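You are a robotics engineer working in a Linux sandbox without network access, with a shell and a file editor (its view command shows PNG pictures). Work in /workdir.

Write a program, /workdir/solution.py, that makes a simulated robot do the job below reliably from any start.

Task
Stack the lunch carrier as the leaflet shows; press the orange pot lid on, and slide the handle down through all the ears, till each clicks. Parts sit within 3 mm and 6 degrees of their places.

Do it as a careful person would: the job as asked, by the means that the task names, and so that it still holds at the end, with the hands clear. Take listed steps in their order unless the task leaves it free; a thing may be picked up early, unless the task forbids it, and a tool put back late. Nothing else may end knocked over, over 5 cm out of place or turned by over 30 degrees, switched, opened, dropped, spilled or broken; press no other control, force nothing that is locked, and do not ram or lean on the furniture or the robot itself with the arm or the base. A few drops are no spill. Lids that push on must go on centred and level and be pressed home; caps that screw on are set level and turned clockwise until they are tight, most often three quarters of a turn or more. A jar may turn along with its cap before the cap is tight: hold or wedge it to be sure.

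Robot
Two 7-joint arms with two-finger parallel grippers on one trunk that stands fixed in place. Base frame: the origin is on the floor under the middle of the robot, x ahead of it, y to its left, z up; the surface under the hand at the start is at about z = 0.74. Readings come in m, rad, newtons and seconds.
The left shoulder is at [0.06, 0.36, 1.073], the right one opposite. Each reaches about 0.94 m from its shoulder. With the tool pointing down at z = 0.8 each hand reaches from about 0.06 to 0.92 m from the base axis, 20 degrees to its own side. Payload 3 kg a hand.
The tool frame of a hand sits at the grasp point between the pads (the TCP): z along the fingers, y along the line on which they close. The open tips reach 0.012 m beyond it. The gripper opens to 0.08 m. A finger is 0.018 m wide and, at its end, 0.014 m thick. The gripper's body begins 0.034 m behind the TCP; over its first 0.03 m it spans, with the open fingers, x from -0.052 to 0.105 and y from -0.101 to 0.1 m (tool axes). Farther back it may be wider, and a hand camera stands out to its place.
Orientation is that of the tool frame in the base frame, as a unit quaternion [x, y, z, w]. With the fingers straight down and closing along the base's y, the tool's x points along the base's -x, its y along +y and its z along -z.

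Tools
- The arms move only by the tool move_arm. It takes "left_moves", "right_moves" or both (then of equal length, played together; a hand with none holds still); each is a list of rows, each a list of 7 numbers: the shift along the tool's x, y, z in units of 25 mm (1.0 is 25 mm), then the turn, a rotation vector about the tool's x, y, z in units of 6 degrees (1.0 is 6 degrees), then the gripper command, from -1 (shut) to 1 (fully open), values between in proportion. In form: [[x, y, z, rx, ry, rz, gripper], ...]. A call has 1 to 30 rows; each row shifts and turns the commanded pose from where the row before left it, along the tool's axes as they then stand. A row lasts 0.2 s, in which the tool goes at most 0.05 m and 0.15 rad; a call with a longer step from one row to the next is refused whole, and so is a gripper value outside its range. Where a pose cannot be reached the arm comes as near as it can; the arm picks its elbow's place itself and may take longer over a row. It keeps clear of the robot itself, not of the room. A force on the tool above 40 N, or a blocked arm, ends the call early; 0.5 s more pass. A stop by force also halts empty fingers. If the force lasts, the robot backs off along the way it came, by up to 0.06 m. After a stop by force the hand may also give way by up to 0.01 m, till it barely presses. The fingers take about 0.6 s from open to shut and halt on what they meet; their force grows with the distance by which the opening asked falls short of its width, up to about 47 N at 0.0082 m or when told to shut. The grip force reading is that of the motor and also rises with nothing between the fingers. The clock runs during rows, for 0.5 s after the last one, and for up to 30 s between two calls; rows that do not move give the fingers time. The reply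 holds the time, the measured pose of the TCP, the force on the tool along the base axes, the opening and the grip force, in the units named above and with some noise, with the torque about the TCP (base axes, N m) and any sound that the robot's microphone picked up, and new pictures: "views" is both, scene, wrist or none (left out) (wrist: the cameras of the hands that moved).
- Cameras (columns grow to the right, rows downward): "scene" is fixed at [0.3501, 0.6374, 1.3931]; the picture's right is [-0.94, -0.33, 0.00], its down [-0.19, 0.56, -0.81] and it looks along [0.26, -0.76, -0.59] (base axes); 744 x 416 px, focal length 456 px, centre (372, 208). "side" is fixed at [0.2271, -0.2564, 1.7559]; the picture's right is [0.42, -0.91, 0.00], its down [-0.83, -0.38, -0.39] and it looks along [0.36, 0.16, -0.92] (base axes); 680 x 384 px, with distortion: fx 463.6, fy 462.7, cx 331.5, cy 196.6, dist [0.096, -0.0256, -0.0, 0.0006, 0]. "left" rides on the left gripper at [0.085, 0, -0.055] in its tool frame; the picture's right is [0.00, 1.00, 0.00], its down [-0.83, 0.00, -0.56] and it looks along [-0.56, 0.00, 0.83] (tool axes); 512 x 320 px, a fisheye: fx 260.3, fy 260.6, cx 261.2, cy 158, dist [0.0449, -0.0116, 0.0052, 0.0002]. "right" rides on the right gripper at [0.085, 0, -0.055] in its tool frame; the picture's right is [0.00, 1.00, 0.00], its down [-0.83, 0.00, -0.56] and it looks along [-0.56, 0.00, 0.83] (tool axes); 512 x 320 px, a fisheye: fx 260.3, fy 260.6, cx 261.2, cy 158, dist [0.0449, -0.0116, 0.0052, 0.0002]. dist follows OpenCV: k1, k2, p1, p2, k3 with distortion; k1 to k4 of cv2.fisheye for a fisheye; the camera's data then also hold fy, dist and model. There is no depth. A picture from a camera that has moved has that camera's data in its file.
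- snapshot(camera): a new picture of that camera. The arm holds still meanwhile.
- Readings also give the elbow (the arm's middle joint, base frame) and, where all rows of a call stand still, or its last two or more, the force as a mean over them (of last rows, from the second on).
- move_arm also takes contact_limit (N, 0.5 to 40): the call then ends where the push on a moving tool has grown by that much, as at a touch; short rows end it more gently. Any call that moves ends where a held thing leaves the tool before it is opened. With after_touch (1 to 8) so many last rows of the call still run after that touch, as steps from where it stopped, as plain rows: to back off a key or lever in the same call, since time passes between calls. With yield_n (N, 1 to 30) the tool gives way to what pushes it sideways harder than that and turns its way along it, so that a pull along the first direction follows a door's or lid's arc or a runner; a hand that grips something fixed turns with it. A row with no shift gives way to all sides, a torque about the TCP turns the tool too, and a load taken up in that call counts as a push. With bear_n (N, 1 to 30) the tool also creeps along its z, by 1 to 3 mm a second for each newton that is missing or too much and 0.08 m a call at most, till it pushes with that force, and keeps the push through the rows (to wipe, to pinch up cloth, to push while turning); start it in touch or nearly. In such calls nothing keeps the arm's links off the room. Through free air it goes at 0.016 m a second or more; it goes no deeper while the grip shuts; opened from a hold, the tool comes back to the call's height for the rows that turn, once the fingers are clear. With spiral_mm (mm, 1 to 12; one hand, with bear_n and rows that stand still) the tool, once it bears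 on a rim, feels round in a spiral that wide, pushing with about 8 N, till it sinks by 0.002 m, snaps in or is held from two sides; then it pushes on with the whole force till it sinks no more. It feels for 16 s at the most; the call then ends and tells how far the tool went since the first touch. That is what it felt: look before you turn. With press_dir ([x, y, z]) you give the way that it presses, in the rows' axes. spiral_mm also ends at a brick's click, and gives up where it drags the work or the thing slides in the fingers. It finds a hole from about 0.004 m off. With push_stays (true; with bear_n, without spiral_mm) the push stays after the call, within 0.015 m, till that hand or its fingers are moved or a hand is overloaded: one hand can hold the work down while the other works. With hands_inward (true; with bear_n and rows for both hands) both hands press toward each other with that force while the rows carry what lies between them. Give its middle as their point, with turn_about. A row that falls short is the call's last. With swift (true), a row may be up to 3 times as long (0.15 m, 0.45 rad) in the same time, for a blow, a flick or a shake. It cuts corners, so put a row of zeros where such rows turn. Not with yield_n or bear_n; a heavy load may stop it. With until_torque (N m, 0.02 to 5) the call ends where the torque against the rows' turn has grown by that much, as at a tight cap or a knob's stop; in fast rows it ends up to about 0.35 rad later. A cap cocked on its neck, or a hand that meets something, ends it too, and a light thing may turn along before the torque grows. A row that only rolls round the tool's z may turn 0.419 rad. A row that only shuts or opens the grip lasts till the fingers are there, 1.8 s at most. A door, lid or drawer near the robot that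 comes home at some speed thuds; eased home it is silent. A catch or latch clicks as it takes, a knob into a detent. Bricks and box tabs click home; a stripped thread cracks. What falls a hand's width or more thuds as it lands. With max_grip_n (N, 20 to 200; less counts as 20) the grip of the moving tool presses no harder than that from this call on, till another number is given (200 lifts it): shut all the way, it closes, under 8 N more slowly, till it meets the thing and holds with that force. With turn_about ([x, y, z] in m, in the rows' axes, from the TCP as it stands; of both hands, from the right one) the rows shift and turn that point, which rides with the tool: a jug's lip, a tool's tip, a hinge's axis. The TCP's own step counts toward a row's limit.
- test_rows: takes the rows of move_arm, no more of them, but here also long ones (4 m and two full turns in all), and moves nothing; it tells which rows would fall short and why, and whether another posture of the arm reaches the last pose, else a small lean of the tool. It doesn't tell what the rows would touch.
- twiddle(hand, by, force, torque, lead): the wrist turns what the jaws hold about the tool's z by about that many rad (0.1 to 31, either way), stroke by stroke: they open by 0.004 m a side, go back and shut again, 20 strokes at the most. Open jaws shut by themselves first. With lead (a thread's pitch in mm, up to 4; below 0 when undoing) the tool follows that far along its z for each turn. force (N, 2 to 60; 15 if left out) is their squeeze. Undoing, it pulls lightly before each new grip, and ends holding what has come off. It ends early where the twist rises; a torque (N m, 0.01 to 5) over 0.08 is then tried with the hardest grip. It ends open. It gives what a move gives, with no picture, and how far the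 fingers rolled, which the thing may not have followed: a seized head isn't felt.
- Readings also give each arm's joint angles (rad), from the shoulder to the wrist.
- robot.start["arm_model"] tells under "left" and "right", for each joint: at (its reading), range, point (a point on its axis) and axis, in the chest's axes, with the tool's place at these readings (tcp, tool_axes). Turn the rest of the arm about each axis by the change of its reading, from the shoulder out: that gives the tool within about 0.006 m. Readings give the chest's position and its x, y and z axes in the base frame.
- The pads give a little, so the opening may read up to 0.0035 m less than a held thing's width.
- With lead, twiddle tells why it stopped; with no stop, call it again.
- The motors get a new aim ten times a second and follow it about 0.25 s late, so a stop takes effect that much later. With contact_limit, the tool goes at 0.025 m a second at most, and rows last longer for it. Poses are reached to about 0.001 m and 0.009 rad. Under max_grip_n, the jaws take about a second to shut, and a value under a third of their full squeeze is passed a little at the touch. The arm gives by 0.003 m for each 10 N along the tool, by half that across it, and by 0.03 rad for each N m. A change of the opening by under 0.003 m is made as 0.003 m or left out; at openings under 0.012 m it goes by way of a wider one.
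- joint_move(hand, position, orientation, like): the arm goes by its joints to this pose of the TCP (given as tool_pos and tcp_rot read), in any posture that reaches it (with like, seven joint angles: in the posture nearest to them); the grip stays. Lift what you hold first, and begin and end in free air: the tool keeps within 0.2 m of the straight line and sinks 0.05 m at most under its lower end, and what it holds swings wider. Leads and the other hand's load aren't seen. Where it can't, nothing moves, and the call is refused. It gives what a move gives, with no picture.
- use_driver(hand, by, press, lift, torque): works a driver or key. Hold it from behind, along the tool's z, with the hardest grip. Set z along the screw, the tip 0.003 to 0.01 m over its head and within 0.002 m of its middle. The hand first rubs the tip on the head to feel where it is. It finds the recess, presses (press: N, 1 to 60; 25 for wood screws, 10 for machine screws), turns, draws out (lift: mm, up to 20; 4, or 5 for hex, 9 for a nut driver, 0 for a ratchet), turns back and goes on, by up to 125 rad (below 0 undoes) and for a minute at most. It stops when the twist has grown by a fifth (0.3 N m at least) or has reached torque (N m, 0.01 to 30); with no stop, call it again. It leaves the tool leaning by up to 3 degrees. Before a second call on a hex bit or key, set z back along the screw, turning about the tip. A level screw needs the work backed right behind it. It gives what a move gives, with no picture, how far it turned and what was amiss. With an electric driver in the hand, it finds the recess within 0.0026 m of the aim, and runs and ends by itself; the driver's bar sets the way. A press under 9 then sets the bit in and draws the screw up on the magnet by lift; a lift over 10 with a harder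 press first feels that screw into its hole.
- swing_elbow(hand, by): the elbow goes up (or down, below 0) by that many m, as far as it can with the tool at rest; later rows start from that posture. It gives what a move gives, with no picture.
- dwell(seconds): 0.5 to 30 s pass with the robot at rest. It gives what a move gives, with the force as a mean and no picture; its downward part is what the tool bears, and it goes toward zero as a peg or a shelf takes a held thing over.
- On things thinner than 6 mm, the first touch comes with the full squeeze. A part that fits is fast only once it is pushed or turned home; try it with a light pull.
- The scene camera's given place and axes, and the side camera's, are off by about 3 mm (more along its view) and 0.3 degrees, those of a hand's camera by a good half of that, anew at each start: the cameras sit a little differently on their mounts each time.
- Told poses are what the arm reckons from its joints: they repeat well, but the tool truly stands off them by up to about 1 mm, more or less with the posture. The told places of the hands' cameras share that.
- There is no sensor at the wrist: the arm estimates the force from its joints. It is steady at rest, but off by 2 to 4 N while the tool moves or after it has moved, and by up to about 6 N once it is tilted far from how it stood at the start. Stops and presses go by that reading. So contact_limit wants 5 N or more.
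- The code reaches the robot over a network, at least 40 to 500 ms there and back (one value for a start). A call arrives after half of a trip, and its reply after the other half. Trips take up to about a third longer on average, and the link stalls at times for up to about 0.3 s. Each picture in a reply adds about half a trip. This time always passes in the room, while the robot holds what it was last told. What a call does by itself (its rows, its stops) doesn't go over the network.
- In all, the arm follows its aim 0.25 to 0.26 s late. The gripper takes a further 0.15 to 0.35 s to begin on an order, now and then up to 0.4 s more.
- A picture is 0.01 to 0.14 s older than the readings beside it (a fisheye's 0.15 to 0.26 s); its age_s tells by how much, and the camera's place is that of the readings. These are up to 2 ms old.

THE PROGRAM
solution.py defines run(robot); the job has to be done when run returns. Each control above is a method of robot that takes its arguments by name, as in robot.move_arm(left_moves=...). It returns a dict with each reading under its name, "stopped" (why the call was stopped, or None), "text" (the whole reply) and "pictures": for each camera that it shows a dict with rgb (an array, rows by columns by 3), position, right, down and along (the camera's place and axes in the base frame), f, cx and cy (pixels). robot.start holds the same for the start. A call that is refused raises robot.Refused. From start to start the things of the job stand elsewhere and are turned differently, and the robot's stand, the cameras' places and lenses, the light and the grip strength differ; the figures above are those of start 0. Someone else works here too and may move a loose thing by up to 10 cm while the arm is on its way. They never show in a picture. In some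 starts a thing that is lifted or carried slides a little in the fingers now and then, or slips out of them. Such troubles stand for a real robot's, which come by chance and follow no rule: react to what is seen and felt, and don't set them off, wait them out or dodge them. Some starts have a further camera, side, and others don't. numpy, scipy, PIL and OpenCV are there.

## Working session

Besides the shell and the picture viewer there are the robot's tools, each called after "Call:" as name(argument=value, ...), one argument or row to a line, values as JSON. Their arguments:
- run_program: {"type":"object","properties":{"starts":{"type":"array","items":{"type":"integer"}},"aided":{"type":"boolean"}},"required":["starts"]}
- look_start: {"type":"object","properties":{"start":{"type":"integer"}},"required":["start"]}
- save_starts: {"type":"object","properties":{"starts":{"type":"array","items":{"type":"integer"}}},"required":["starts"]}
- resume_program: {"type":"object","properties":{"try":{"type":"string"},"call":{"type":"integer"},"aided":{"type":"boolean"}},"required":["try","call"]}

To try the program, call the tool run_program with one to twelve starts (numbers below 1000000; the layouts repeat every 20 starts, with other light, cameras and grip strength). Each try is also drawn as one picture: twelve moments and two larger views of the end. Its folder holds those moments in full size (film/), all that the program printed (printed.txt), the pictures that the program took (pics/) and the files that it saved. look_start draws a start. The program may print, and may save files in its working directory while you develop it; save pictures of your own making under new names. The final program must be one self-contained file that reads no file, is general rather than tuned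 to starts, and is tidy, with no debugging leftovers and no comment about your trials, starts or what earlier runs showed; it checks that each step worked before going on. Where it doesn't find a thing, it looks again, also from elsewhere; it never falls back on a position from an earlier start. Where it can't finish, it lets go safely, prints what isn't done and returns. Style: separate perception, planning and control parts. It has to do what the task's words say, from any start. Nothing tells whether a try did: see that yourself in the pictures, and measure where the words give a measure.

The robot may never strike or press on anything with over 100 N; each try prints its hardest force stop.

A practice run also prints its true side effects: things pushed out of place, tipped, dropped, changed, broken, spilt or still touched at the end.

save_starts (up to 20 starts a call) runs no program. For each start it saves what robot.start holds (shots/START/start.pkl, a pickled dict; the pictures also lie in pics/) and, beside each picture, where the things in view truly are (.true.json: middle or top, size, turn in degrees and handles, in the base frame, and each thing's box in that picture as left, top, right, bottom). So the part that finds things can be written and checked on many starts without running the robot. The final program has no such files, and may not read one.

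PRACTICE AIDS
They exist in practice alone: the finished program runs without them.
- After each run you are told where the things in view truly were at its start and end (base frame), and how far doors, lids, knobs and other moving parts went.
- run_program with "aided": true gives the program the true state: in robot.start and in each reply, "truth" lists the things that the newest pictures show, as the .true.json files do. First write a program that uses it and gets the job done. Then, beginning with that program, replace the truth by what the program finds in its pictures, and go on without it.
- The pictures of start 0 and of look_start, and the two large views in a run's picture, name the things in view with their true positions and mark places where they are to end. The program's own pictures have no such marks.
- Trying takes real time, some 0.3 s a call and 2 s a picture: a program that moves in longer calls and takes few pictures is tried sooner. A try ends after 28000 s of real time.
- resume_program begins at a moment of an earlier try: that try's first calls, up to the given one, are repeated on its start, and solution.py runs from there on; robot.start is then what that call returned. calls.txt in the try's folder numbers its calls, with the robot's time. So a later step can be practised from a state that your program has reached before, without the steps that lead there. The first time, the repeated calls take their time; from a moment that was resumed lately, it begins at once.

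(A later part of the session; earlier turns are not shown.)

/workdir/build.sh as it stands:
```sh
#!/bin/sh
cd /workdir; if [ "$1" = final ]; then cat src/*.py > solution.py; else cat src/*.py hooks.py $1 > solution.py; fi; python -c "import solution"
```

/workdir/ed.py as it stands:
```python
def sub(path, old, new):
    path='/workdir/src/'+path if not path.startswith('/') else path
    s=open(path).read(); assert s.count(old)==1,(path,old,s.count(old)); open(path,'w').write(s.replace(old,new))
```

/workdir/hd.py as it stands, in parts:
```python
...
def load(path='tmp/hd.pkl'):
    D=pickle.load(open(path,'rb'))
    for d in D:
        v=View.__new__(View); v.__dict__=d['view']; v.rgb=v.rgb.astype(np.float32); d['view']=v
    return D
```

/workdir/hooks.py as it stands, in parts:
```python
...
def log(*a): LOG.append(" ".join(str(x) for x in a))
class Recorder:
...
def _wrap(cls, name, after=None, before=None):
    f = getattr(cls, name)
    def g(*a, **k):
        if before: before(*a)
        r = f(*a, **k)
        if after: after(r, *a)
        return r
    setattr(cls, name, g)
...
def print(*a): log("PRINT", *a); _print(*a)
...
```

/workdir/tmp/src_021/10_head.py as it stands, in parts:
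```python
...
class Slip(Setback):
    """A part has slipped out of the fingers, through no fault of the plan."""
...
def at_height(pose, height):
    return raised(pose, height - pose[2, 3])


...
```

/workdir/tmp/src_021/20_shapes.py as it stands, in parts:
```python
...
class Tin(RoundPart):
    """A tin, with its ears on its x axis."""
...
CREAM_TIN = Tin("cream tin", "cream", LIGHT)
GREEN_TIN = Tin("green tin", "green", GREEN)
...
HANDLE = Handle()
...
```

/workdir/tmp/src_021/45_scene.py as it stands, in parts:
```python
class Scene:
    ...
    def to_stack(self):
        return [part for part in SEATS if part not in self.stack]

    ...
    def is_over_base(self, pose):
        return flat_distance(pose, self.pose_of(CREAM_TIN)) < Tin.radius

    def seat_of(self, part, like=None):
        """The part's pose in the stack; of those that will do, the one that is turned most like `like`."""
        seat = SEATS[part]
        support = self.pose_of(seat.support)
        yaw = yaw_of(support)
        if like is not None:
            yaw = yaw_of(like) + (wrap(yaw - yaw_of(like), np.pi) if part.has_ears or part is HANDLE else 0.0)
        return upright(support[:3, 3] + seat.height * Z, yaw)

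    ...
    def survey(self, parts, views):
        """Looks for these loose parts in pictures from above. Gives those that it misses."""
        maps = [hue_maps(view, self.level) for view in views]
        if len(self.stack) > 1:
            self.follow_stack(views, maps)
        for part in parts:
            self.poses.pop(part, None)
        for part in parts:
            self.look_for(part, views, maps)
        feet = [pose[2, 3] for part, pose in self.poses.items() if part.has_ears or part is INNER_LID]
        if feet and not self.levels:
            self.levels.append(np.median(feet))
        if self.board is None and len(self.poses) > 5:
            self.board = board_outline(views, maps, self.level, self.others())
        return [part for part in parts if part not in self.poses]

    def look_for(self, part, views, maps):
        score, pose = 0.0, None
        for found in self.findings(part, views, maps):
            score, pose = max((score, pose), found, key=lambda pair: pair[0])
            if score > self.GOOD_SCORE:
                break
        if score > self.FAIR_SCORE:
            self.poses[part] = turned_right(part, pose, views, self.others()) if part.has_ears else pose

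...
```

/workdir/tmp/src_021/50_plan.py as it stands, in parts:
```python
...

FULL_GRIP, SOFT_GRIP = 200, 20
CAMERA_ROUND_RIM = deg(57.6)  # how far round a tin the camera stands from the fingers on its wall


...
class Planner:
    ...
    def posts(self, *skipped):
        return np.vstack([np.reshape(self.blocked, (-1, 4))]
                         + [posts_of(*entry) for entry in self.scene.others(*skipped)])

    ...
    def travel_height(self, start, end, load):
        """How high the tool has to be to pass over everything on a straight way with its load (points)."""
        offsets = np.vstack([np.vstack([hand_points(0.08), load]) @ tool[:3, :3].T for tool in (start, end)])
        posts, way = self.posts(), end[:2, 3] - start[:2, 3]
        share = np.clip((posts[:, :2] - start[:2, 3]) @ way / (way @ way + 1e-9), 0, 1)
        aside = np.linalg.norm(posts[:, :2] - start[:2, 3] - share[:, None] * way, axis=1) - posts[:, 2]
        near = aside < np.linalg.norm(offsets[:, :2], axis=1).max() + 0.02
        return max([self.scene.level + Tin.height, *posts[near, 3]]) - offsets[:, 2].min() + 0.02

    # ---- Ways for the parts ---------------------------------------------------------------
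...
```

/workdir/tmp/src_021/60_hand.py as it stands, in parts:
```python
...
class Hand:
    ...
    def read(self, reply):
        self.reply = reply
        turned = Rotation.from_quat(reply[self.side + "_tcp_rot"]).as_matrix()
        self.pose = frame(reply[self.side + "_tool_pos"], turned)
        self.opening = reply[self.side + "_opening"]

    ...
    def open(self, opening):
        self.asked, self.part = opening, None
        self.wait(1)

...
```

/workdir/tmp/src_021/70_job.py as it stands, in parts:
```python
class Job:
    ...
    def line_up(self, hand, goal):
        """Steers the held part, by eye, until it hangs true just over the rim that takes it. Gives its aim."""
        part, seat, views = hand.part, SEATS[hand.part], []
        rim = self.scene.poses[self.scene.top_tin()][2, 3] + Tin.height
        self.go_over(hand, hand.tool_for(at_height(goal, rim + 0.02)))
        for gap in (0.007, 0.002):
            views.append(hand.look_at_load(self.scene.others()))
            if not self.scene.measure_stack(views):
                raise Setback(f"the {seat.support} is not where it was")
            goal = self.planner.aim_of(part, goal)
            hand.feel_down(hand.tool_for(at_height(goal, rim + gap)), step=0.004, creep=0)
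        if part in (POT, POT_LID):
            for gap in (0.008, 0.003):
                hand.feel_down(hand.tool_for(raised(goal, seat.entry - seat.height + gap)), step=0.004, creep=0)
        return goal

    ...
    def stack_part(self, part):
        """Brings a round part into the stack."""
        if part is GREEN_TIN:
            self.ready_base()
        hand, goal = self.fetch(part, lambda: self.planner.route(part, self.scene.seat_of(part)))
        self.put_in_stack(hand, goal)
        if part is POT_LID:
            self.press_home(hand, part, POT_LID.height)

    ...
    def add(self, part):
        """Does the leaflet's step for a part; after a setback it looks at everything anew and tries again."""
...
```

```bash
cd /workdir && python - <<'E'
from ed import sub
sub('50_plan.py','''        return max([self.scene.level + Tin.height, *posts[near, 3]]) - offsets[:, 2].min() + 0.02
''','''        highest = max([self.scene.level + Tin.height, *posts[near, 3]])
        return highest - offsets[:, 2].min() + 0.02 + (MOST_SLIDE if len(load) else 0.0)
''')
sub('50_plan.py','''FULL_GRIP, SOFT_GRIP = 200, 20
''','''FULL_GRIP, SOFT_GRIP = 200, 20
MOST_SLIDE = 0.02  # how far a part can sink in the fingers and still be held
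''')
sub('70_job.py','at_height(goal, rim + 0.02)','at_height(goal, rim + 0.012 + MOST_SLIDE)')
E
./build.sh; sed -n '/^def held_pose/,$p' src/40_find.py
```

```text
def held_pose(part, expected, view, others):
    """The pose of a held part in the tool frame, or None if the picture does not show it near there.

    It may have sunk in the fingers or swung about the line on which they close.
    """
    if part is HANDLE:
        spread = [0.0001, 0.003, 0.003, 0.05, 0.001, 0.001]
    else:
        tilt = 0.03 if part.radius > 0.04 else 0.01
        spread = [0.002, 0.002, 0.002, tilt, tilt, 0.03]
    poses = [raised(view.tool @ expected, -sunk) for sunk in (0, 0.004, 0.008)]
    poses += [view.tool @ turn(Y, swing) @ expected for swing in deg([7, -7, 15, -15])]
    track = refit(part, [(pose, spread) for pose in poses], [view], others)
    if not is_sound(track, part):
        return None
    view.load = [(part, track.pose)]
    return inverse(view.tool) @ track.pose
```

```bash
cd /workdir && python - <<'E'
from ed import sub
sub('40_find.py','for sunk in (0, 0.004, 0.008)]','for sunk in (0, 0.006, 0.012, 0.018)]')
E
cat > slips.py <<'E'
import pickle,glob,numpy as np,sys,re
np.set_printoptions(precision=0,suppress=True,linewidth=200)
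for f in sorted(p for pat in sys.argv[1:] for p in glob.glob(f'runs/{pat}/rec.pkl')):
    st,calls=pickle.load(open(f,'rb')); log=open(f[:-7]+'log.txt').read(); parts=re.findall(r'the ([a-z ]*) slipped',log.replace('Setback with the','')); parts=[p.split(': the ')[-1] for p in parts]; i=0; g=None
    for k,(n,kw,r) in enumerate(calls):
        h='left' if 'left_moves' in kw else 'right'
        if 'max_grip_n' in kw: g=(k,r['time'],np.array(r[h+'_tool_pos']))
        if 'left the tool' in str(r.get('stopped')):
            print(f[5:16],k+1,parts[i] if i<len(parts) else '?','calls',k-g[0],'t %.1f'%(r['time']-g[1]),(np.array(r[h+'_tool_pos'])-g[2])*1000,[l for l in r['text'].splitlines() if 'heard' in l]); i+=1
E
python slips.py '017_*' '018_*' '019_*' '02*'
```

```text
017_start8/ 154 cream top lid calls 5 t 7.2 [  56. -129.  171.] ['heard: thud']
019_start0/ 24 cream tin calls 6 t 9.6 [80. 18. 42.] []
019_start0/ 152 orange pot lid calls 3 t 3.8 [ -1.  -1. 112.] []
019_start0/ 208 cream top lid calls 3 t 3.6 [-0. -0. 99.] []
019_start0/ 233 cream top lid calls 4 t 5.2 [ 26. -58. 171.] ['heard: thud']
019_start0/ 280 handle calls 3 t 5.6 [ -2.  -0. 351.] ['heard: thud']
019_start0/ 304 handle calls 2 t 2.3 [-0.  1. 24.] []
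020_start42 153 cream top lid calls 3 t 4.2 [  1.   0. 169.] ['heard: thud']
020_start42 178 cream top lid calls 4 t 7.7 [ 143. -335.  170.] ['heard: thud']
020_start42 225 handle calls 3 t 3.9 [ -0.   1. 137.] []
020_start42 250 handle calls 2 t 2.5 [ 0.  0. 25.] []
020_start44 60 yellow inner lid calls 4 t 5.4 [ -33. -102.  122.] ['heard: thud']
020_start44 143 sambal pot calls 2 t 2.5 [ 0.  0. 25.] []
020_start44 242 cream top lid calls 2 t 2.3 [ 1.  1. 25.] []
020_start44 290 handle calls 4 t 9.9 [ 86. 138. 357.] ['heard: thud']
020_start47 56 green tin calls 3 t 4.8 [-0.  1. 70.] []
020_start47 206 cream top lid calls 4 t 6.8 [  47. -126.  169.] ['heard: thud']
020_start47 229 cream top lid calls 2 t 2.7 [ 0. -0. 25.] []
020_start47 276 handle calls 3 t 5.8 [ -0.  -0. 283.] ['heard: thud']
020_start53 228 handle calls 3 t 4.8 [ -1.  -1. 208.] ['heard: thud']
020_start53 254 handle calls 3 t 5.8 [ -2.   0. 317.] ['heard: thud']
020_start53 336 handle calls 60 t 144.2 [-18.  26.  74.] []
020_start54 22 cream tin calls 4 t 5.0 [40. -6. 76.] []
020_start54 46 cream tin calls 4 t 5.3 [49.  6. 75.] []
020_start54 228 handle calls 3 t 3.6 [ -1.   1. 120.] []
021_start50 37 green tin calls 3 t 3.4 [-0. -1. 77.] []
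021_start50 242 handle calls 3 t 4.0 [  0.  -1. 161.] ['heard: thud']
021_start53 176 cream top lid calls 4 t 6.6 [  -0. -176.  170.] ['heard: thud']
```

```bash
cd /workdir && cat > force_a.py <<'E'

# ---- dev: one artificial setback after each part is put in ----
DONE = set()
def _once(key):
    if key not in DONE:
        DONE.add(key); raise Slip("FORCED")
_wrap(Job, "put_in_stack", lambda r, s, hand, goal: _once(s.scene.to_stack()[0]))
_wrap(Job, "slide_in", lambda r, s, hand: _once(HANDLE))
E
./build.sh force_a.py
```

```text
(no output)
```

Call:
run_program(
  starts=[10,12,13,14],
  aided=true,
)

```text
start 10: the program ran to its end; ended at 869 s after 375 calls; force stops 0; side effects: none; picture: runs/022_start10/film.png
truly, at the start (base frame, m): cream rice tin middle [0.551, -0.11, 0.779], turned -85.0 degrees; green vegetable tin middle [0.583, 0.139, 0.779], turned -90.0 degrees; yellow inner lid middle [0.582, 0.294, 0.761], turned -90.0 degrees; red tempeh tin middle [0.423, 0.138, 0.779], turned -90.0 degrees; sambal pot middle [0.431, 0.007, 0.766], turned -171.0 degrees; cream top lid middle [0.397, 0.31, 0.768], turned -136.0 degrees; orange pot lid middle [0.398, -0.122, 0.757], turned -90.0 degrees; strap handle middle [0.508, -0.292, 0.76], turned -90.0 degrees; grey work board middle [0.498, -0.062, 0.746], turned -90.0 degrees; lunch carrier leaflet middle [0.816, 0.185, 0.873], turned -94.0 degrees
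truly, at the end (base frame, m): cream rice tin middle [0.55, -0.111, 0.779], turned -5.0 degrees; green vegetable tin middle [0.55, -0.11, 0.827], turned 175.0 degrees; yellow inner lid middle [0.582, 0.294, 0.761], turned -90.0 degrees; red tempeh tin middle [0.423, 0.138, 0.779], turned -90.0 degrees; sambal pot middle [0.431, 0.007, 0.766], turned -171.0 degrees; cream top lid middle [0.397, 0.31, 0.768], turned -136.0 degrees; orange pot lid middle [0.398, -0.122, 0.757], turned -90.0 degrees; strap handle middle [0.508, -0.292, 0.76], turned -90.0 degrees
Setback with the green tin: FORCED.
Setback with the green tin: no hand can bring the cream tin to its place.
Setback with the green tin: no hand can bring the cream tin to its place.
Setback with the green tin: no hand can bring the cream tin to its place.
Setback with the green tin: no hand can bring the cream tin to its place.
Setback with the green tin: no hand can bring the cream tin to its place.
Setback with the green tin: no hand can bring the cream tin to its place.
Setback with the green tin: no hand can bring the cream tin to its place.
Setback with the green tin: no hand can bring the cream tin to its place.
Setback with the green tin: no hand can bring the cream tin to its place.
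Not done: green tin, yellow inner lid, red tin, sambal pot, orange pot lid, cream top lid, handle.

start 12: the program ran to its end; ended at 928 s after 385 calls; force stops 0; side effects: none; picture: runs/022_start12/film.png
truly, at the start (base frame, m): cream rice tin middle [0.542, -0.201, 0.779], turned -176.0 degrees; green vegetable tin middle [0.585, 0.02, 0.779], turned -90.0 degrees; yellow inner lid middle [0.585, 0.175, 0.761], turned -90.0 degrees; red tempeh tin middle [0.393, -0.005, 0.779], turned -26.0 degrees; sambal pot middle [0.428, -0.15, 0.766], turned -172.0 degrees; cream top lid middle [0.358, 0.243, 0.768], turned 73.0 degrees; orange pot lid middle [0.421, -0.218, 0.757], turned 6.0 degrees; strap handle middle [0.51, -0.41, 0.76], turned -90.0 degrees; grey work board middle [0.5, -0.18, 0.746], turned -90.0 degrees
truly, at the end (base frame, m): cream rice tin middle [0.559, -0.201, 0.779], turned 175.0 degrees; green vegetable tin middle [0.559, -0.201, 0.827], turned 175.0 degrees; yellow inner lid middle [0.585, 0.175, 0.761], turned -90.0 degrees; red tempeh tin middle [0.393, -0.005, 0.779], turned -26.0 degrees; sambal pot middle [0.428, -0.15, 0.766], turned -172.0 degrees; cream top lid middle [0.358, 0.243, 0.768], turned 73.0 degrees; orange pot lid middle [0.421, -0.218, 0.757], turned 6.0 degrees; strap handle middle [0.51, -0.41, 0.76], turned -90.0 degrees
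Setback with the green tin: FORCED.
Setback with the green tin: the cream tin is nowhere to be seen.
Setback with the green tin: the cream tin is nowhere to be seen.
Setback with the green tin: the cream tin is nowhere to be seen.
Setback with the green tin: the cream tin is nowhere to be seen.
Setback with the green tin: the cream tin is not where it was.
Setback with the green tin: the cream tin is nowhere to be seen.
Setback with the green tin: the cream tin is nowhere to be seen.
Setback with the green tin: the hand met something on its way to the cream tin.
Setback with the green tin: the cream tin is nowhere to be seen.
Not done: green tin, yellow inner lid, red tin, sambal pot, orange pot lid, cream top lid, handle.

start 13: the program ran to its end; ended at 781 s after 329 calls; force stops 0; side effects: none; picture: runs/022_start13/film.png
truly, at the start (base frame, m): cream rice tin middle [0.68, -0.157, 0.779], turned 107.0 degrees; green vegetable tin middle [0.691, 0.067, 0.779], turned -90.0 degrees; yellow inner lid middle [0.691, 0.222, 0.761], turned -90.0 degrees; red tempeh tin middle [0.512, 0.039, 0.779], turned 148.0 degrees; sambal pot middle [0.505, -0.102, 0.766], turned -90.0 degrees; cream top lid middle [0.521, 0.282, 0.768], turned -36.0 degrees; orange pot lid middle [0.521, -0.223, 0.757], turned -150.0 degrees; strap handle middle [0.614, -0.363, 0.76], turned -90.0 degrees; lunch carrier leaflet middle [0.896, 0.169, 0.873], turned -91.0 degrees; grey work board middle [0.605, -0.132, 0.746], turned -90.0 degrees
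truly, at the end (base frame, m): cream rice tin middle [0.651, -0.09, 0.779], turned 176.0 degrees; green vegetable tin middle [0.65, -0.09, 0.827], turned 176.0 degrees; yellow inner lid middle [0.691, 0.222, 0.761], turned -90.0 degrees; red tempeh tin middle [0.512, 0.039, 0.779], turned 148.0 degrees; sambal pot middle [0.505, -0.102, 0.766], turned -90.0 degrees; cream top lid middle [0.521, 0.282, 0.768], turned -36.0 degrees; orange pot lid middle [0.521, -0.223, 0.757], turned -150.0 degrees; strap handle middle [0.614, -0.362, 0.759], turned -90.0 degrees
Setback with the green tin: the cream tin slipped out of the fingers.
Setback with the green tin: the cream tin is not where it was.
Setback with the green tin: the green tin slipped out of the fingers.
Setback with the green tin: FORCED.
Setback with the green tin: no hand can bring the cream tin to its place.
Setback with the green tin: no hand can bring the cream tin to its place.
Setback with the green tin: no hand can bring the cream tin to its place.
Setback with the green tin: no hand can bring the cream tin to its place.
Setback with the green tin: no hand can bring the cream tin to its place.
Setback with the green tin: no hand can bring the cream tin to its place.
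Not done: green tin, yellow inner lid, red tin, sambal pot, orange pot lid, cream top lid, handle.

start 14: the program ran to its end; ended at 560 s after 218 calls; force stops 0; side effects: none; picture: runs/022_start14/film.png
truly, at the start (base frame, m): cream rice tin middle [0.752, -0.187, 0.779], turned -88.0 degrees; green vegetable tin middle [0.727, 0.001, 0.779], turned -89.0 degrees; yellow inner lid middle [0.759, 0.159, 0.761], turned -165.0 degrees; red tempeh tin middle [0.54, 0.0, 0.779], turned -110.0 degrees; sambal pot middle [0.616, -0.205, 0.766], turned 152.0 degrees; cream top lid middle [0.518, 0.179, 0.768], turned -67.0 degrees; orange pot lid middle [0.557, -0.272, 0.757], turned -178.0 degrees; strap handle middle [0.66, -0.43, 0.76], turned -89.0 degrees; grey work board middle [0.646, -0.2, 0.746], turned -89.0 degrees; lunch carrier leaflet middle [0.974, 0.051, 0.873], turned -84.0 degrees
truly, at the end (base frame, m): cream rice tin middle [0.76, -0.189, 0.779], turned -4.0 degrees; green vegetable tin middle [0.76, -0.189, 0.827], turned -4.0 degrees; yellow inner lid middle [0.759, 0.159, 0.761], turned -165.0 degrees; red tempeh tin middle [0.54, 0.0, 0.779], turned -110.0 degrees; sambal pot middle [0.616, -0.205, 0.766], turned 152.0 degrees; cream top lid middle [0.518, 0.179, 0.768], turned -67.0 degrees; orange pot lid middle [0.557, -0.272, 0.757], turned -178.0 degrees; strap handle middle [0.66, -0.43, 0.76], turned -89.0 degrees
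Setback with the green tin: the cream tin slipped out of the fingers.
Setback with the green tin: FORCED.
Setback with the green tin: no hand can bring the cream tin to its place.
Setback with the green tin: no hand can bring the cream tin to its place.
Setback with the green tin: no hand can bring the cream tin to its place.
Setback with the green tin: no hand can bring the cream tin to its place.
Setback with the green tin: no hand can bring the cream tin to its place.
Setback with the green tin: no hand can bring the cream tin to its place.
Setback with the green tin: no hand can bring the cream tin to its place.
Setback with the green tin: no hand can bring the cream tin to its place.
Not done: green tin, yellow inner lid, red tin, sambal pot, orange pot lid, cream top lid, handle.
```

```bash
cd /workdir && python - <<'E'
from ed import sub
sub('45_scene.py','''        for part in parts:
            self.poses.pop(part, None)
        for part in parts:
            self.look_for(part, views, maps)
''','''        self.poses = {part: pose for part, pose in self.poses.items() if part is CREAM_TIN or part not in parts}
        for part in parts:
            if part is not CREAM_TIN or not self.is_base_covered():
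                self.look_for(part, views, maps)
''')
sub('45_scene.py','''        score, pose = 0.0, None
        for found''','''        self.poses.pop(part, None)
        score, pose = 0.0, None
        for found''')
sub('45_scene.py','''    def seat_of(self''','''    def is_base_covered(self):
        return CREAM_TIN in self.poses and GREEN_TIN in self.poses and self.is_over_base(self.poses[GREEN_TIN])

    def seat_of(self''')
sub('70_job.py','if part is GREEN_TIN:\n','if part is GREEN_TIN and not self.scene.is_base_covered():\n')
E
./build.sh force_a.py; sed -n '/FORCED/,$p' runs/022_start10/log.txt | head -12
```

```text
PRINT Setback with the green tin: FORCED.
#49 free_hands
#51 survey
     search green tin 0.09 {} [ 549.  -137.   769.7]
     search green tin 0.14 {'on_board': False} [ 548.2 -149.2  764.5]
     search cream tin 0.16 {} [279.7 -19.7 753.5]
     search cream tin 0.32 {'on_board': False} [761.7  94.3 727.9]
     search handle 0.70 {} [ 416.1 -292.2  758.9]
   found level 751.9 missing [green tin, cream tin]
     search green tin 0.08 {} [557.4 -73.5 762.3]
     search green tin 0.13 {'on_board': False} [554.5 -61.7 757.8]
     search cream tin 0.30 {} [875.2 339.6 751.7]
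```

Call:
run_program(
  starts=[10,12,13],
  aided=true,
)

```text
start 10: the program ran to its end; ended at 1438 s after 681 calls; force stops 0; side effects: none; picture: runs/023_start10/film.png
truly, at the start (base frame, m): cream rice tin middle [0.551, -0.11, 0.779], turned -85.0 degrees; green vegetable tin middle [0.583, 0.139, 0.779], turned -90.0 degrees; yellow inner lid middle [0.582, 0.294, 0.761], turned -90.0 degrees; red tempeh tin middle [0.423, 0.138, 0.779], turned -90.0 degrees; sambal pot middle [0.431, 0.007, 0.766], turned -171.0 degrees; cream top lid middle [0.397, 0.31, 0.768], turned -136.0 degrees; orange pot lid middle [0.398, -0.122, 0.757], turned -90.0 degrees; strap handle middle [0.508, -0.292, 0.76], turned -90.0 degrees; grey work board middle [0.498, -0.062, 0.746], turned -90.0 degrees; lunch carrier leaflet middle [0.816, 0.185, 0.873], turned -94.0 degrees
truly, at the end (base frame, m): cream rice tin middle [0.551, -0.111, 0.779], turned -5.0 degrees; green vegetable tin middle [0.55, -0.112, 0.827], turned 174.0 degrees; yellow inner lid middle [0.55, -0.113, 0.836], turned -173.0 degrees; red tempeh tin middle [0.55, -0.112, 0.875], turned 174.0 degrees; sambal pot middle [0.55, -0.113, 0.868], turned 175.0 degrees; cream top lid middle [0.55, -0.111, 0.912], turned -161.0 degrees; orange pot lid middle [0.55, -0.113, 0.88], turned -94.0 degrees; strap handle middle [0.551, -0.111, 0.877], turned 174.0 degrees
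Setback with the green tin: FORCED.
Setback with the yellow inner lid: FORCED.
Setback with the yellow inner lid: the yellow inner lid has moved.
Setback with the yellow inner lid: the yellow inner lid has moved.
Setback with the red tin: FORCED.
Setback with the sambal pot: FORCED.
Setback with the sambal pot: the sambal pot is not where it was.
Setback with the sambal pot: the sambal pot is not where it was.
Setback with the sambal pot: the sambal pot is not where it was.
Setback with the orange pot lid: FORCED.
Setback with the orange pot lid: the orange pot lid has moved.
Setback with the orange pot lid: the orange pot lid has moved.
Setback with the orange pot lid: the hand met something on its way to the orange pot lid.
Setback with the orange pot lid: the hand met something on its way to the orange pot lid.
Setback with the orange pot lid: the orange pot lid has moved.
Setback with the orange pot lid: the hand met something on its way to the orange pot lid.
Setback with the orange pot lid: the hand met something on its way to the orange pot lid.
Setback with the orange pot lid: the hand met something on its way to the orange pot lid.
Setback with the cream top lid: FORCED.
Setback with the handle: FORCED.
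The carrier is stacked; pot lid and handle clicked.

start 12: the program ran to its end; ended at 897 s after 480 calls; force stops 0; side effects: none; picture: runs/023_start12/film.png
truly, at the start (base frame, m): cream rice tin middle [0.542, -0.201, 0.779], turned -176.0 degrees; green vegetable tin middle [0.585, 0.02, 0.779], turned -90.0 degrees; yellow inner lid middle [0.585, 0.175, 0.761], turned -90.0 degrees; red tempeh tin middle [0.393, -0.005, 0.779], turned -26.0 degrees; sambal pot middle [0.428, -0.15, 0.766], turned -172.0 degrees; cream top lid middle [0.358, 0.243, 0.768], turned 73.0 degrees; orange pot lid middle [0.421, -0.218, 0.757], turned 6.0 degrees; strap handle middle [0.51, -0.41, 0.76], turned -90.0 degrees; grey work board middle [0.5, -0.18, 0.746], turned -90.0 degrees
truly, at the end (base frame, m): cream rice tin middle [0.561, -0.2, 0.779], turned 175.0 degrees; green vegetable tin middle [0.56, -0.201, 0.827], turned 174.0 degrees; yellow inner lid middle [0.56, -0.201, 0.836], turned -102.0 degrees; red tempeh tin middle [0.56, -0.201, 0.875], turned -7.0 degrees; sambal pot middle [0.56, -0.201, 0.868], turned -141.0 degrees; cream top lid middle [0.56, -0.201, 0.912], turned 48.0 degrees; orange pot lid middle [0.56, -0.201, 0.88], turned 0.0 degrees; strap handle middle [0.561, -0.2, 0.877], turned 174.0 degrees
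Setback with the green tin: FORCED.
Setback with the yellow inner lid: FORCED.
Setback with the red tin: FORCED.
Setback with the sambal pot: FORCED.
Setback with the orange pot lid: FORCED.
Setback with the orange pot lid: the orange pot lid has moved.
Setback with the orange pot lid: the hand met something on its way to the orange pot lid.
Setback with the cream top lid: FORCED.
Setback with the handle: FORCED.
The carrier is stacked; pot lid and handle clicked.

start 13: the program ran to its end; ended at 977 s after 498 calls; force stops 0; side effects: none; picture: runs/023_start13/film.png
truly, at the start (base frame, m): cream rice tin middle [0.68, -0.157, 0.779], turned 107.0 degrees; green vegetable tin middle [0.691, 0.067, 0.779], turned -90.0 degrees; yellow inner lid middle [0.691, 0.222, 0.761], turned -90.0 degrees; red tempeh tin middle [0.512, 0.039, 0.779], turned 148.0 degrees; sambal pot middle [0.505, -0.102, 0.766], turned -90.0 degrees; cream top lid middle [0.521, 0.282, 0.768], turned -36.0 degrees; orange pot lid middle [0.521, -0.223, 0.757], turned -150.0 degrees; strap handle middle [0.614, -0.363, 0.76], turned -90.0 degrees; lunch carrier leaflet middle [0.896, 0.169, 0.873], turned -91.0 degrees; grey work board middle [0.605, -0.132, 0.746], turned -90.0 degrees
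truly, at the end (base frame, m): cream rice tin middle [0.677, -0.158, 0.779], turned 173.0 degrees; green vegetable tin middle [0.677, -0.157, 0.827], turned 173.0 degrees; yellow inner lid middle [0.678, -0.157, 0.836], turned -90.0 degrees; red tempeh tin middle [0.678, -0.158, 0.875], turned 173.0 degrees; sambal pot middle [0.677, -0.158, 0.868], turned -101.0 degrees; cream top lid middle [0.678, -0.159, 0.912], turned -55.0 degrees; orange pot lid middle [0.677, -0.158, 0.88], turned 171.0 degrees; strap handle middle [0.677, -0.158, 0.877], turned 173.0 degrees
Setback with the green tin: FORCED.
Setback with the yellow inner lid: FORCED.
Setback with the yellow inner lid: the yellow inner lid has moved.
Setback with the yellow inner lid: the yellow inner lid did not stay in its seat.
Setback with the red tin: FORCED.
Setback with the sambal pot: FORCED.
Setback with the orange pot lid: FORCED.
Setback with the cream top lid: FORCED.
Setback with the handle: FORCED.
The carrier is stacked; pot lid and handle clicked.
```

```bash
cd /workdir && sed -n '/yellow inner lid: FORCED/,/add red/p;/sambal pot: FORCED/,/add orange/p;/pot lid: FORCED/,/add cream/p' runs/023_start10/log.txt | grep -v "free_hands\|survey\|search [^yso]\|found level\|route" | cut -c1-130
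```

```text
PRINT Setback with the yellow inner lid: FORCED.
     fit #118 green tin sup 0.82 sh 1.00 g [0] d [-1.1 -0.1 -0.7  0.  -0.   1. ] z 799.2
     search yellow inner lid 0.02 {} [ 571.4 -180.9  752.2]
     search yellow inner lid 0.42 {'on_board': False} [ 549.5 -110.3  824.2]
     search yellow inner lid 0.02 {'on_board': False} [ 571.6 -180.6  749.7]
     fit #121 yellow inner lid sup 0.69 sh 0.70 g [0] d [-0.3 -2.8  3.7  2.9  2.8 -0. ] z 827.8
#121 take right yellow inner lid
   feel #122 False [-0.  -0.1  0.   0.   0.1 -0.1] F [0.4, -0.1, -0.4] z 875.8
     fit #123 yellow inner lid sup 0.50 sh 0.70 g [0] d [-0.4 -1.1  1.1 -0.7  1.1 -0. ] z 828.9
PRINT Setback with the yellow inner lid: the yellow inner lid has moved.
     fit #135 green tin sup 0.81 sh 1.00 g [0] d [-1.  -0.3 -0.9  0.   0.   1.3] z 799.0
     search yellow inner lid 0.01 {} [589.1 -74.1 752. ]
     search yellow inner lid 0.43 {'on_board': False} [ 549.7 -110.5  823.9]
     search yellow inner lid 0.02 {'on_board': False} [ 572.1 -179.4  748.8]
     fit #138 yellow inner lid sup 0.57 sh 0.80 g [0] d [-1.8 -1.1  4.3  2.1  1.5  0. ] z 828.1
#138 take left yellow inner lid
   feel #139 False [-0.1  0.5 -0.   0.2  0.   0. ] F [0.6, 0.4, 1.9] z 876.1
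     fit #140 yellow inner lid sup 0.51 sh 0.74 g [0] d [-1.  -0.7  1.5  0.1  1.6 -0. ] z 829.5
PRINT Setback with the yellow inner lid: the yellow inner lid has moved.
     fit #152 green tin sup 0.85 sh 1.00 g [0] d [-0.8  0.1 -1.2  0.  -0.   0.7] z 798.7
     search yellow inner lid 0.02 {} [ 571.3 -180.   752.1]
     search yellow inner lid 0.42 {'on_board': False} [ 549.7 -110.6  823.7]
     search yellow inner lid 0.03 {'on_board': False} [ 543.5 -179.9  746.8]
     fit #155 yellow inner lid sup 0.71 sh 0.79 g [0] d [ 2.3  0.7  1.5 -0.8  3.7  0. ] z 825.4
#155 take right yellow inner lid
   feel #156 False [-0.1 -0.1 -0.2  0.   0.1 -0.2] F [1.8, -0.3, -0.5] z 873.6
     fit #157 yellow inner lid sup 0.64 sh 0.63 g [0] d [-0.1 -0.1  0.8 -0.   0.2 -0. ] z 826.2
   feel #159 False [-0.2 -0.  -0.1  0.2 -0.1 -0.2] F [1.6, -0.9, -1.3] z 844.3
   shut 0.0211 33.1
#162 put_in_stack right
     fit #166 yellow inner lid sup 0.98 sh 0.73 g [0] d [-0.8 -1.2  0.7  0.4 -0.3 -0. ] z 886.6
     fit #166 green tin sup 0.76 sh 0.47 g [0] d [-0.6 -0.3 -0.   0.   0.   0.4] z 799.9
   feel #167 False [ 0.2 -0.2  0.   0.1 -0.3  0.3] F [1.9, -1.0, -1.1] z 878.3
     fit #168 yellow inner lid sup 0.98 sh 0.73 g [0] d [-0.1 -0.   0.   0.1  0.  -0. ] z 861.2
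     fit #168 green tin sup 0.71 sh 0.47 g [0] d [-0.  -0.  -0.1  0.  -0.  -0.2] z 799.9
   feel #169 False [-0.4 -0.2  0.1  0.1  0.1 -0.1] F [1.1, -1.9, -0.7] z 873.2
   feel #170 False [-0.4  0.4 -1.6 -0.3  0.1 -0.2] F [1.4, 0.6, 0.8] z 844.4
   seated? yellow inner lid True [-0.4 -0.   0.1  0.2  0.2  0. ] from base [  1.4   0.4 -57.5]
   seated? yellow inner lid True [-0.  -0.9 -0.1 -0.2  0.2 -0. ] from base [  0.8  -0.3 -57.7]
#173 add red tin
PRINT Setback with the sambal pot: FORCED.
     fit #266 red tin sup 0.87 sh 1.00 g [0] d [-0.4  0.3 -1.8  0.  -0.   1.3] z 846.2
     search sambal pot 0.18 {} [ 291.5 -343.3  752.2]
     search sambal pot 0.32 {'on_board': False} [ 549.6 -112.   854.6]
     search sambal pot 0.41 {'on_board': False} [ 278.2 -613.7  724.9]
     fit #270 sambal pot sup 0.23 sh 1.00 g [0] d [ 3.9 24.6 10.4 -4.5 -3.8 -0. ] z 750.1
PRINT Setback with the sambal pot: the sambal pot is not where it was.
     fit #282 red tin sup 0.86 sh 1.00 g [0] d [-0.4  0.4 -1.7  0.   0.   1.1] z 846.3
     search sambal pot 0.08 {} [ 325.1 -343.7  753. ]
     search sambal pot 0.24 {'on_board': False} [ 549.5 -111.8  854.7]
     search sambal pot 0.36 {'on_board': False} [ 287.8 -359.   745.8]
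     fit #286 sambal pot sup 0.20 sh 1.00 g [1] d [-10.2  -1.7   2.9   0.9 -18.8  -0.1] z 751.9
PRINT Setback with the sambal pot: the sambal pot is not where it was.
     fit #298 red tin sup 0.80 sh 1.00 g [0] d [-0.6 -0.1 -0.3 -0.   0.   1.6] z 847.6
     search sambal pot 0.06 {} [ 461.2 -317.4  752.8]
     search sambal pot 0.32 {'on_board': False} [ 549.4 -111.4  855.1]
     search sambal pot 0.39 {'on_board': False} [ 282.7 -612.5  727.5]
     fit #302 sambal pot sup 0.17 sh 1.00 g [0] d [ 0.3  0.9 -3.4  2.5  3.6 -0. ] z 725.8
PRINT Setback with the sambal pot: the sambal pot is not where it was.
     fit #314 red tin sup 0.87 sh 1.00 g [0] d [-0.3  0.  -0.9  0.   0.   1. ] z 847.1
     search sambal pot 0.10 {} [ 324.5 -345.3  751.5]
     search sambal pot 0.34 {'on_board': False} [ 549.8 -111.6  855.1]
     search sambal pot 0.30 {'on_board': False} [ 287.4 -343.7  742.7]
     fit #317 sambal pot sup 0.69 sh 1.00 g [0] d [ 0.  -0.5  0.9 -0.9 -0.9 -0. ] z 855.9
#317 take right sambal pot
   feel #318 False [ 0.5  0.5 -0.8  0.1 -0.3 -0.2] F [1.7, 0.6, -1.2] z 914.7
     fit #319 sambal pot sup 0.67 sh 1.00 g [0] d [ 0.2  0.  -0.5 -0.2 -0.6 -0. ] z 855.4
   feel #321 False [-0.7 -0.8 -0.9  0.3  0.1 -0.3] F [1.2, -1.3, 3.2] z 884.3
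   shut 0.0353 17.9
#324 put_in_stack right
     fit #328 sambal pot sup 0.80 sh 0.66 g [0] d [ 1.2 -0.5 -0.9  0.1  0.3  0. ] z 933.0
     fit #328 red tin sup 0.88 sh 0.82 g [0] d [-0.1 -0.2 -0.3 -0.   0.  -0.6] z 847.7
   feel #329 False [-0.6  0.3 -0.3  0.3  0.   0.1] F [1.5, -0.9, -2.0] z 938.8
     fit #330 sambal pot sup 0.84 sh 0.66 g [0] d [ 0.1  0.1 -0.1  0.2  0.   0. ] z 909.5
     fit #330 red tin sup 0.87 sh 0.81 g [0] d [ 0.2 -0.  -0.2 -0.   0.   1. ] z 847.7
   feel #331 False [ 0.9  1.  -0.1  0.1 -0.  -0.4] F [0.6, 0.4, -1.8] z 933.6
   feel #332 False [-0.4 -0.8  0.6 -0.3 -0.2  0.1] F [0.9, -1.1, -1.9] z 903.0
   feel #333 False [ 0.2  0.4  0.  -0.4 -0.   0.1] F [0.4, 1.4, -0.5] z 898.5
   feel #334 False [-0.2 -0.4 -1.7  0.3  0.   0.1] F [0.8, -0.9, 2.6] z 884.1
   seated? sambal pot True [ 0.3 -0.5  0.2 -0.3 -0.1  0. ] from base [ 1.4 -1.1  0.1]
   seated? sambal pot True [ 0.  -0.4  0.2  0.1 -0.4 -0. ] from base [ 1.1 -1.1  0.2]
#337 add orange pot lid
PRINT Setback with the orange pot lid: FORCED.
     fit #372 red tin sup 0.87 sh 1.00 g [0] d [-0.7  0.1 -1.2  0.  -0.   1. ] z 846.8
     search orange pot lid 0.05 {} [ 514.5 -256.7  752. ]
     search orange pot lid 0.69 {'on_board': False} [ 549.5 -113.5  877.7]
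     fit #375 orange pot lid sup 0.68 sh 1.00 g [0] d [  1.6   0.3  -3.  -15.    0.6   0.1] z 875.0
     fit #377 orange pot lid sup 0.65 sh 0.91 g [0] d [ 5.4  1.3 -5.5 -4.   8.7 -0. ] z 869.7
     fit #379 orange pot lid sup 0.68 sh 0.91 g [0] d [-5.1 -1.6  3.3 -0.5 -2.2  0. ] z 873.7
#379 take right orange pot lid
   feel #380 False [-0.7  0.6  0.4  0.2  0.2 -0. ] F [0.6, -0.8, 0.0] z 917.0
     fit #381 orange pot lid sup 0.77 sh 0.94 g [0] d [ 4.5  1.4 -1.9 -0.4  2.7 -0. ] z 871.4
PRINT Setback with the orange pot lid: the orange pot lid has moved.
     fit #393 red tin sup 0.88 sh 1.00 g [0] d [-0.4  0.1 -1.6  0.   0.   0.5] z 846.3
     search orange pot lid 0.02 {} [516.8 -27.5 751.8]
     search orange pot lid 0.71 {'on_board': False} [ 550.1 -113.5  877.5]
     fit #396 orange pot lid sup 0.83 sh 1.00 g [0] d [ -0.5   0.9  -1.2 -12.7   3.8   0. ] z 876.6
     fit #398 orange pot lid sup 0.81 sh 0.88 g [0] d [ 6.6 -1.8 -7.2 -4.1  8.4  0. ] z 869.3
     fit #400 orange pot lid sup 0.64 sh 1.00 g [0] d [-5.2  0.8  4.  -0.3 -2.3 -0. ] z 873.9
#400 take left orange pot lid
   feel #401 False [ 0.2 -0.2 -0.1  0.1 -0.1  0.2] F [-0.3, 1.4, 1.0] z 917.8
     fit #402 orange pot lid sup 0.78 sh 0.94 g [0] d [ 4.8 -1.6 -2.4  2.7  2.5 -0. ] z 871.1
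PRINT Setback with the orange pot lid: the orange pot lid has moved.
     fit #414 red tin sup 0.89 sh 1.00 g [0] d [-0.4  0.5 -1.3  0.  -0.   0.4] z 846.6
     search orange pot lid 0.02 {} [517.6 -25.4 751.9]
     search orange pot lid 0.70 {'on_board': False} [ 550.7 -109.5  881.3]
     fit #417 orange pot lid sup 0.82 sh 1.00 g [0] d [ 0.9 -4.9 -4.6 -5.9  6.2 -0. ] z 875.4
     fit #419 orange pot lid sup 0.81 sh 0.87 g [0] d [ 0.  -1.1 -1.4 -2.3 -0.7  0. ] z 873.8
#419 take left orange pot lid
   feel #420 False [ 0.1  0.1 -0.5  0.3  0.2 -0.2] F [-0.3, 0.6, 0.0] z 917.9
     fit #421 orange pot lid sup 0.80 sh 0.84 g [0] d [ 2.1 -2.1 -1.2 -1.3 -0.   0. ] z 872.2
   #423 stopped in row 9 (left hand): the force on the tool changed by as much
   feel #423 True [ 0.8  2.  -5.7  0.9 -0.4 -0.1] F [1.4, 4.0, 0.5] z 891.6
PRINT Setback with the orange pot lid: the hand met something on its way to the orange pot lid.
     fit #435 red tin sup 0.86 sh 1.00 g [0] d [-0.7 -1.1 -1.7  0.  -0.   0.6] z 846.2
     search orange pot lid 0.03 {} [515.3 -30.4 751.9]
     search orange pot lid 0.64 {'on_board': False} [ 549.4 -114.   878.4]
     fit #438 orange pot lid sup 0.67 sh 0.93 g [0] d [  2.3  -1.9  -4.2 -10.1   5.7   0.2] z 873.9
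     fit #440 orange pot lid sup 0.73 sh 0.91 g [0] d [ 2.4 -0.6 -2.4 -7.1  5.5  0. ] z 871.3
     fit #442 orange pot lid sup 0.76 sh 0.90 g [0] d [-0.7 -0.3 -0.  -1.  -0.8 -0. ] z 871.4
#442 take right orange pot lid
   feel #443 False [ 0.5  0.   0.5  0.1  0.4 -0.1] F [0.6, -0.7, -0.8] z 914.6
     fit #444 orange pot lid sup 0.68 sh 0.90 g [0] d [ 1.3 -0.8  0.4  3.4 -1.7 -0. ] z 871.6
   #446 stopped in row 9 (right hand): the force on the tool changed by as muc
   feel #446 True [ 1.5  1.4 -5.5  0.3  0.  -0.1] F [0.8, 1.4, 2.3] z 891.0
PRINT Setback with the orange pot lid: the hand met something on its way to the orange pot lid.
     fit #458 red tin sup 0.90 sh 1.00 g [0] d [-0.1 -0.7 -0.9  0.   0.  -0. ] z 847.0
     search orange pot lid 0.02 {} [516.8 -27.1 751.7]
     search orange pot lid 0.75 {'on_board': False} [ 550.2 -111.6  881.6]
     fit #461 orange pot lid sup 0.65 sh 1.00 g [0] d [ -0.1  -5.4  -4.2 -11.9  -4.1   0.4] z 875.9
     fit #463 orange pot lid sup 0.75 sh 1.00 g [0] d [ 0.6  0.6 -0.5 -6.5  1.5 -0. ] z 875.5
#463 take right orange pot lid
   feel #464 False [ 0.7  0.5  0.7  0.1  0.2 -0.2] F [1.7, 0.0, -0.5] z 918.5
     fit #465 orange pot lid sup 0.76 sh 0.71 g [0] d [ 3.3  4.  -3.5 -4.1  3.4 -0. ] z 872.1
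PRINT Setback with the orange pot lid: the orange pot lid has moved.
     fit #477 red tin sup 0.87 sh 1.00 g [0] d [ 0.  -1.2 -1.7  0.   0.   0.2] z 846.3
     search orange pot lid 0.01 {} [ 577.8 -234.2  751.9]
     search orange pot lid 0.72 {'on_board': False} [ 550.3 -111.7  881.3]
     fit #480 orange pot lid sup 0.70 sh 0.99 g [0] d [  0.1  -4.6  -4.9 -13.5  -0.6   0. ] z 875.2
     fit #482 orange pot lid sup 0.70 sh 0.84 g [0] d [ 4.9  0.9 -4.7 -3.9  6.8 -0. ] z 870.7
#482 take left orange pot lid
   feel #483 False [-0.2  0.3 -0.2  0.1  0.2 -0.1] F [-0.6, 1.0, 0.7] z 914.6
     fit #484 orange pot lid sup 0.71 sh 0.84 g [0] d [ 0.2  0.2  0.4 -1.5 -0.   0. ] z 871.1
   #486 stopped in row 8 (left hand): the force on the tool changed by as much
   feel #486 True [ 0.4  0.2 -7.4  0.2 -0.1  0.3] F [-1.9, 3.3, 1.7] z 892.2
PRINT Setback with the orange pot lid: the hand met something on its way to the orange pot lid.
     fit #498 red tin sup 0.87 sh 1.00 g [0] d [ 1.  -1.3 -1.2  0.   0.  -0.7] z 846.8
     search orange pot lid 0.02 {} [ 578.2 -247.5  751.9]
     search orange pot lid 0.70 {'on_board': False} [ 551.1 -115.5  877.7]
     fit #501 orange pot lid sup 0.93 sh 1.00 g [0] d [ 0.8 -0.7 -2.9 -3.6  4.9  0. ] z 874.7
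#501 take left orange pot lid
   feel #502 False [ 0.   0.5 -0.   0.1  0.1 -0.2] F [-0.7, 1.2, 0.1] z 918.2
     fit #503 orange pot lid sup 0.71 sh 1.00 g [0] d [ 0.5 -2.7 -1.5 -3.9 -0.2 -0. ] z 872.7
   #505 stopped in row 8 (left hand): the force on the tool changed by as much
   feel #505 True [ 1.   1.4 -5.   0.3 -0.2 -0.2] F [0.2, 2.5, 1.4] z 891.4
PRINT Setback with the orange pot lid: the hand met something on its way to the orange pot lid.
     fit #517 red tin sup 0.87 sh 1.00 g [0] d [-0.1 -1.  -1.9  0.  -0.  -0.1] z 846.1
     search orange pot lid 0.03 {} [516.4 -29.  751.9]
     search orange pot lid 0.71 {'on_board': False} [ 549.8 -115.1  877.5]
     fit #520 orange pot lid sup 0.77 sh 0.93 g [0] d [ 2.6 -2.7 -4.5 -5.7  6.3  0.1] z 872.5
     fit #522 orange pot lid sup 0.77 sh 0.96 g [0] d [-0.7  0.2  0.8 -2.6  2.2  0. ] z 873.4
#522 take right orange pot lid
   feel #523 False [-0.3  0.1 -0.3 -0.1 -0.1  0.2] F [1.4, 1.0, -0.6] z 917.2
     fit #524 orange pot lid sup 0.75 sh 0.94 g [0] d [ 1.7 -1.7 -0.9 -1.6 -1.   0. ] z 872.0
   #526 stopped in row 7 (right hand): the force on the tool changed by as muc
   feel #526 True [ 0.8  1.4 -9.2  0.3 -0.4  0.1] F [1.3, -0.8, -1.8] z 894.9
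PRINT Setback with the orange pot lid: the hand met something on its way to the orange pot lid.
     fit #538 red tin sup 0.87 sh 1.00 g [0] d [-0.3 -1.3 -1.7  0.   0.   0.2] z 846.3
     search orange pot lid 0.02 {} [516.7 -26.6 751.6]
     search orange pot lid 0.69 {'on_board': False} [ 549.8 -112.2  880.9]
     fit #541 orange pot lid sup 0.70 sh 1.00 g [0] d [ -0.   -4.5  -3.9 -18.1  -2.    0. ] z 875.7
     fit #543 orange pot lid sup 0.74 sh 0.77 g [0] d [ 1.6  4.9 -4.9 -8.2  0.8  0. ] z 870.9
     fit #545 orange pot lid sup 0.81 sh 1.00 g [0] d [-0.4 -2.2  1.6 -1.7  2.8 -0. ] z 872.8
#545 take right orange pot lid
   feel #546 False [-0.5  1.   0.1 -0.1 -0.2 -0.4] F [1.1, 0.8, -0.1] z 916.2
     fit #547 orange pot lid sup 0.66 sh 1.00 g [0] d [-0.   1.6 -0.2  1.9 -2.5  0. ] z 872.4
   feel #549 False [-0.6 -1.  -3.2  0.1 -0.5  0.1] F [2.2, 0.2, 5.0] z 889.2
   shut 0.0429 19.8
#552 put_in_stack right
     fit #556 orange pot lid sup 0.96 sh 0.65 g [5] d [-0.2 -2.1  2.8  7.  -1.8  0. ] z 937.0
     fit #556 red tin sup 0.93 sh 0.73 g [0] d [-0.8 -0.2 -0.2  0.  -0.   0.3] z 847.7
   feel #557 False [ 0.6 -0.5  0.3  0.  -0.2 -0.2] F [1.6, 1.1, -2.0] z 919.5
     fit #558 orange pot lid sup 0.93 sh 0.65 g [0] d [-0.   0.1 -0.2 -0.1  0.1 -0. ] z 908.7
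     fit #558 red tin sup 0.87 sh 0.81 g [0] d [ 0.  -0.  -0.1  0.  -0.  -0.1] z 847.8
   feel #559 False [-0.5  0.1  0.4 -0.1  0.  -0.2] F [-0.2, -1.4, 0.3] z 914.4
   feel #560 False [-0.4  0.2 -0.3 -0.1  0.   0.2] F [-0.1, 0.5, -0.1] z 900.9
   feel #561 False [ 0.2 -0.4 -0.1 -0.1  0.   0.2] F [1.6, -0.4, -2.0] z 895.8
   feel #562 False [ 0.1  0.2 -0.7  0.4  0.4 -0.2] F [0.3, -0.2, 2.5] z 885.7
   seated? orange pot lid True [-0.2 -0.1 -0.8 -0.5 -0.2  0. ] from base [ 2.2 -1.   6.1]
   seated? orange pot lid True [-0.1 -0.6 -0.  -0.  -0.   0. ] from base [ 2.2 -1.6  5.8]
#565 press_home right orange pot lid
   shut 0.0 25.6
   feel #567 False [-0.   0.5  0.2 -0.3 -0.1  0. ] F [0.8, 0.0, 0.7] z 904.4
   #568 stopped in row 5 (right hand): the force on the tool changed by as muc
   feel #568 True [  0.1  -0.4 -12.7   0.   -0.4   0. ] F [1.1, 0.4, -1.1] z 899.3
   #573 None heard: snap
#575 add cream top lid
```

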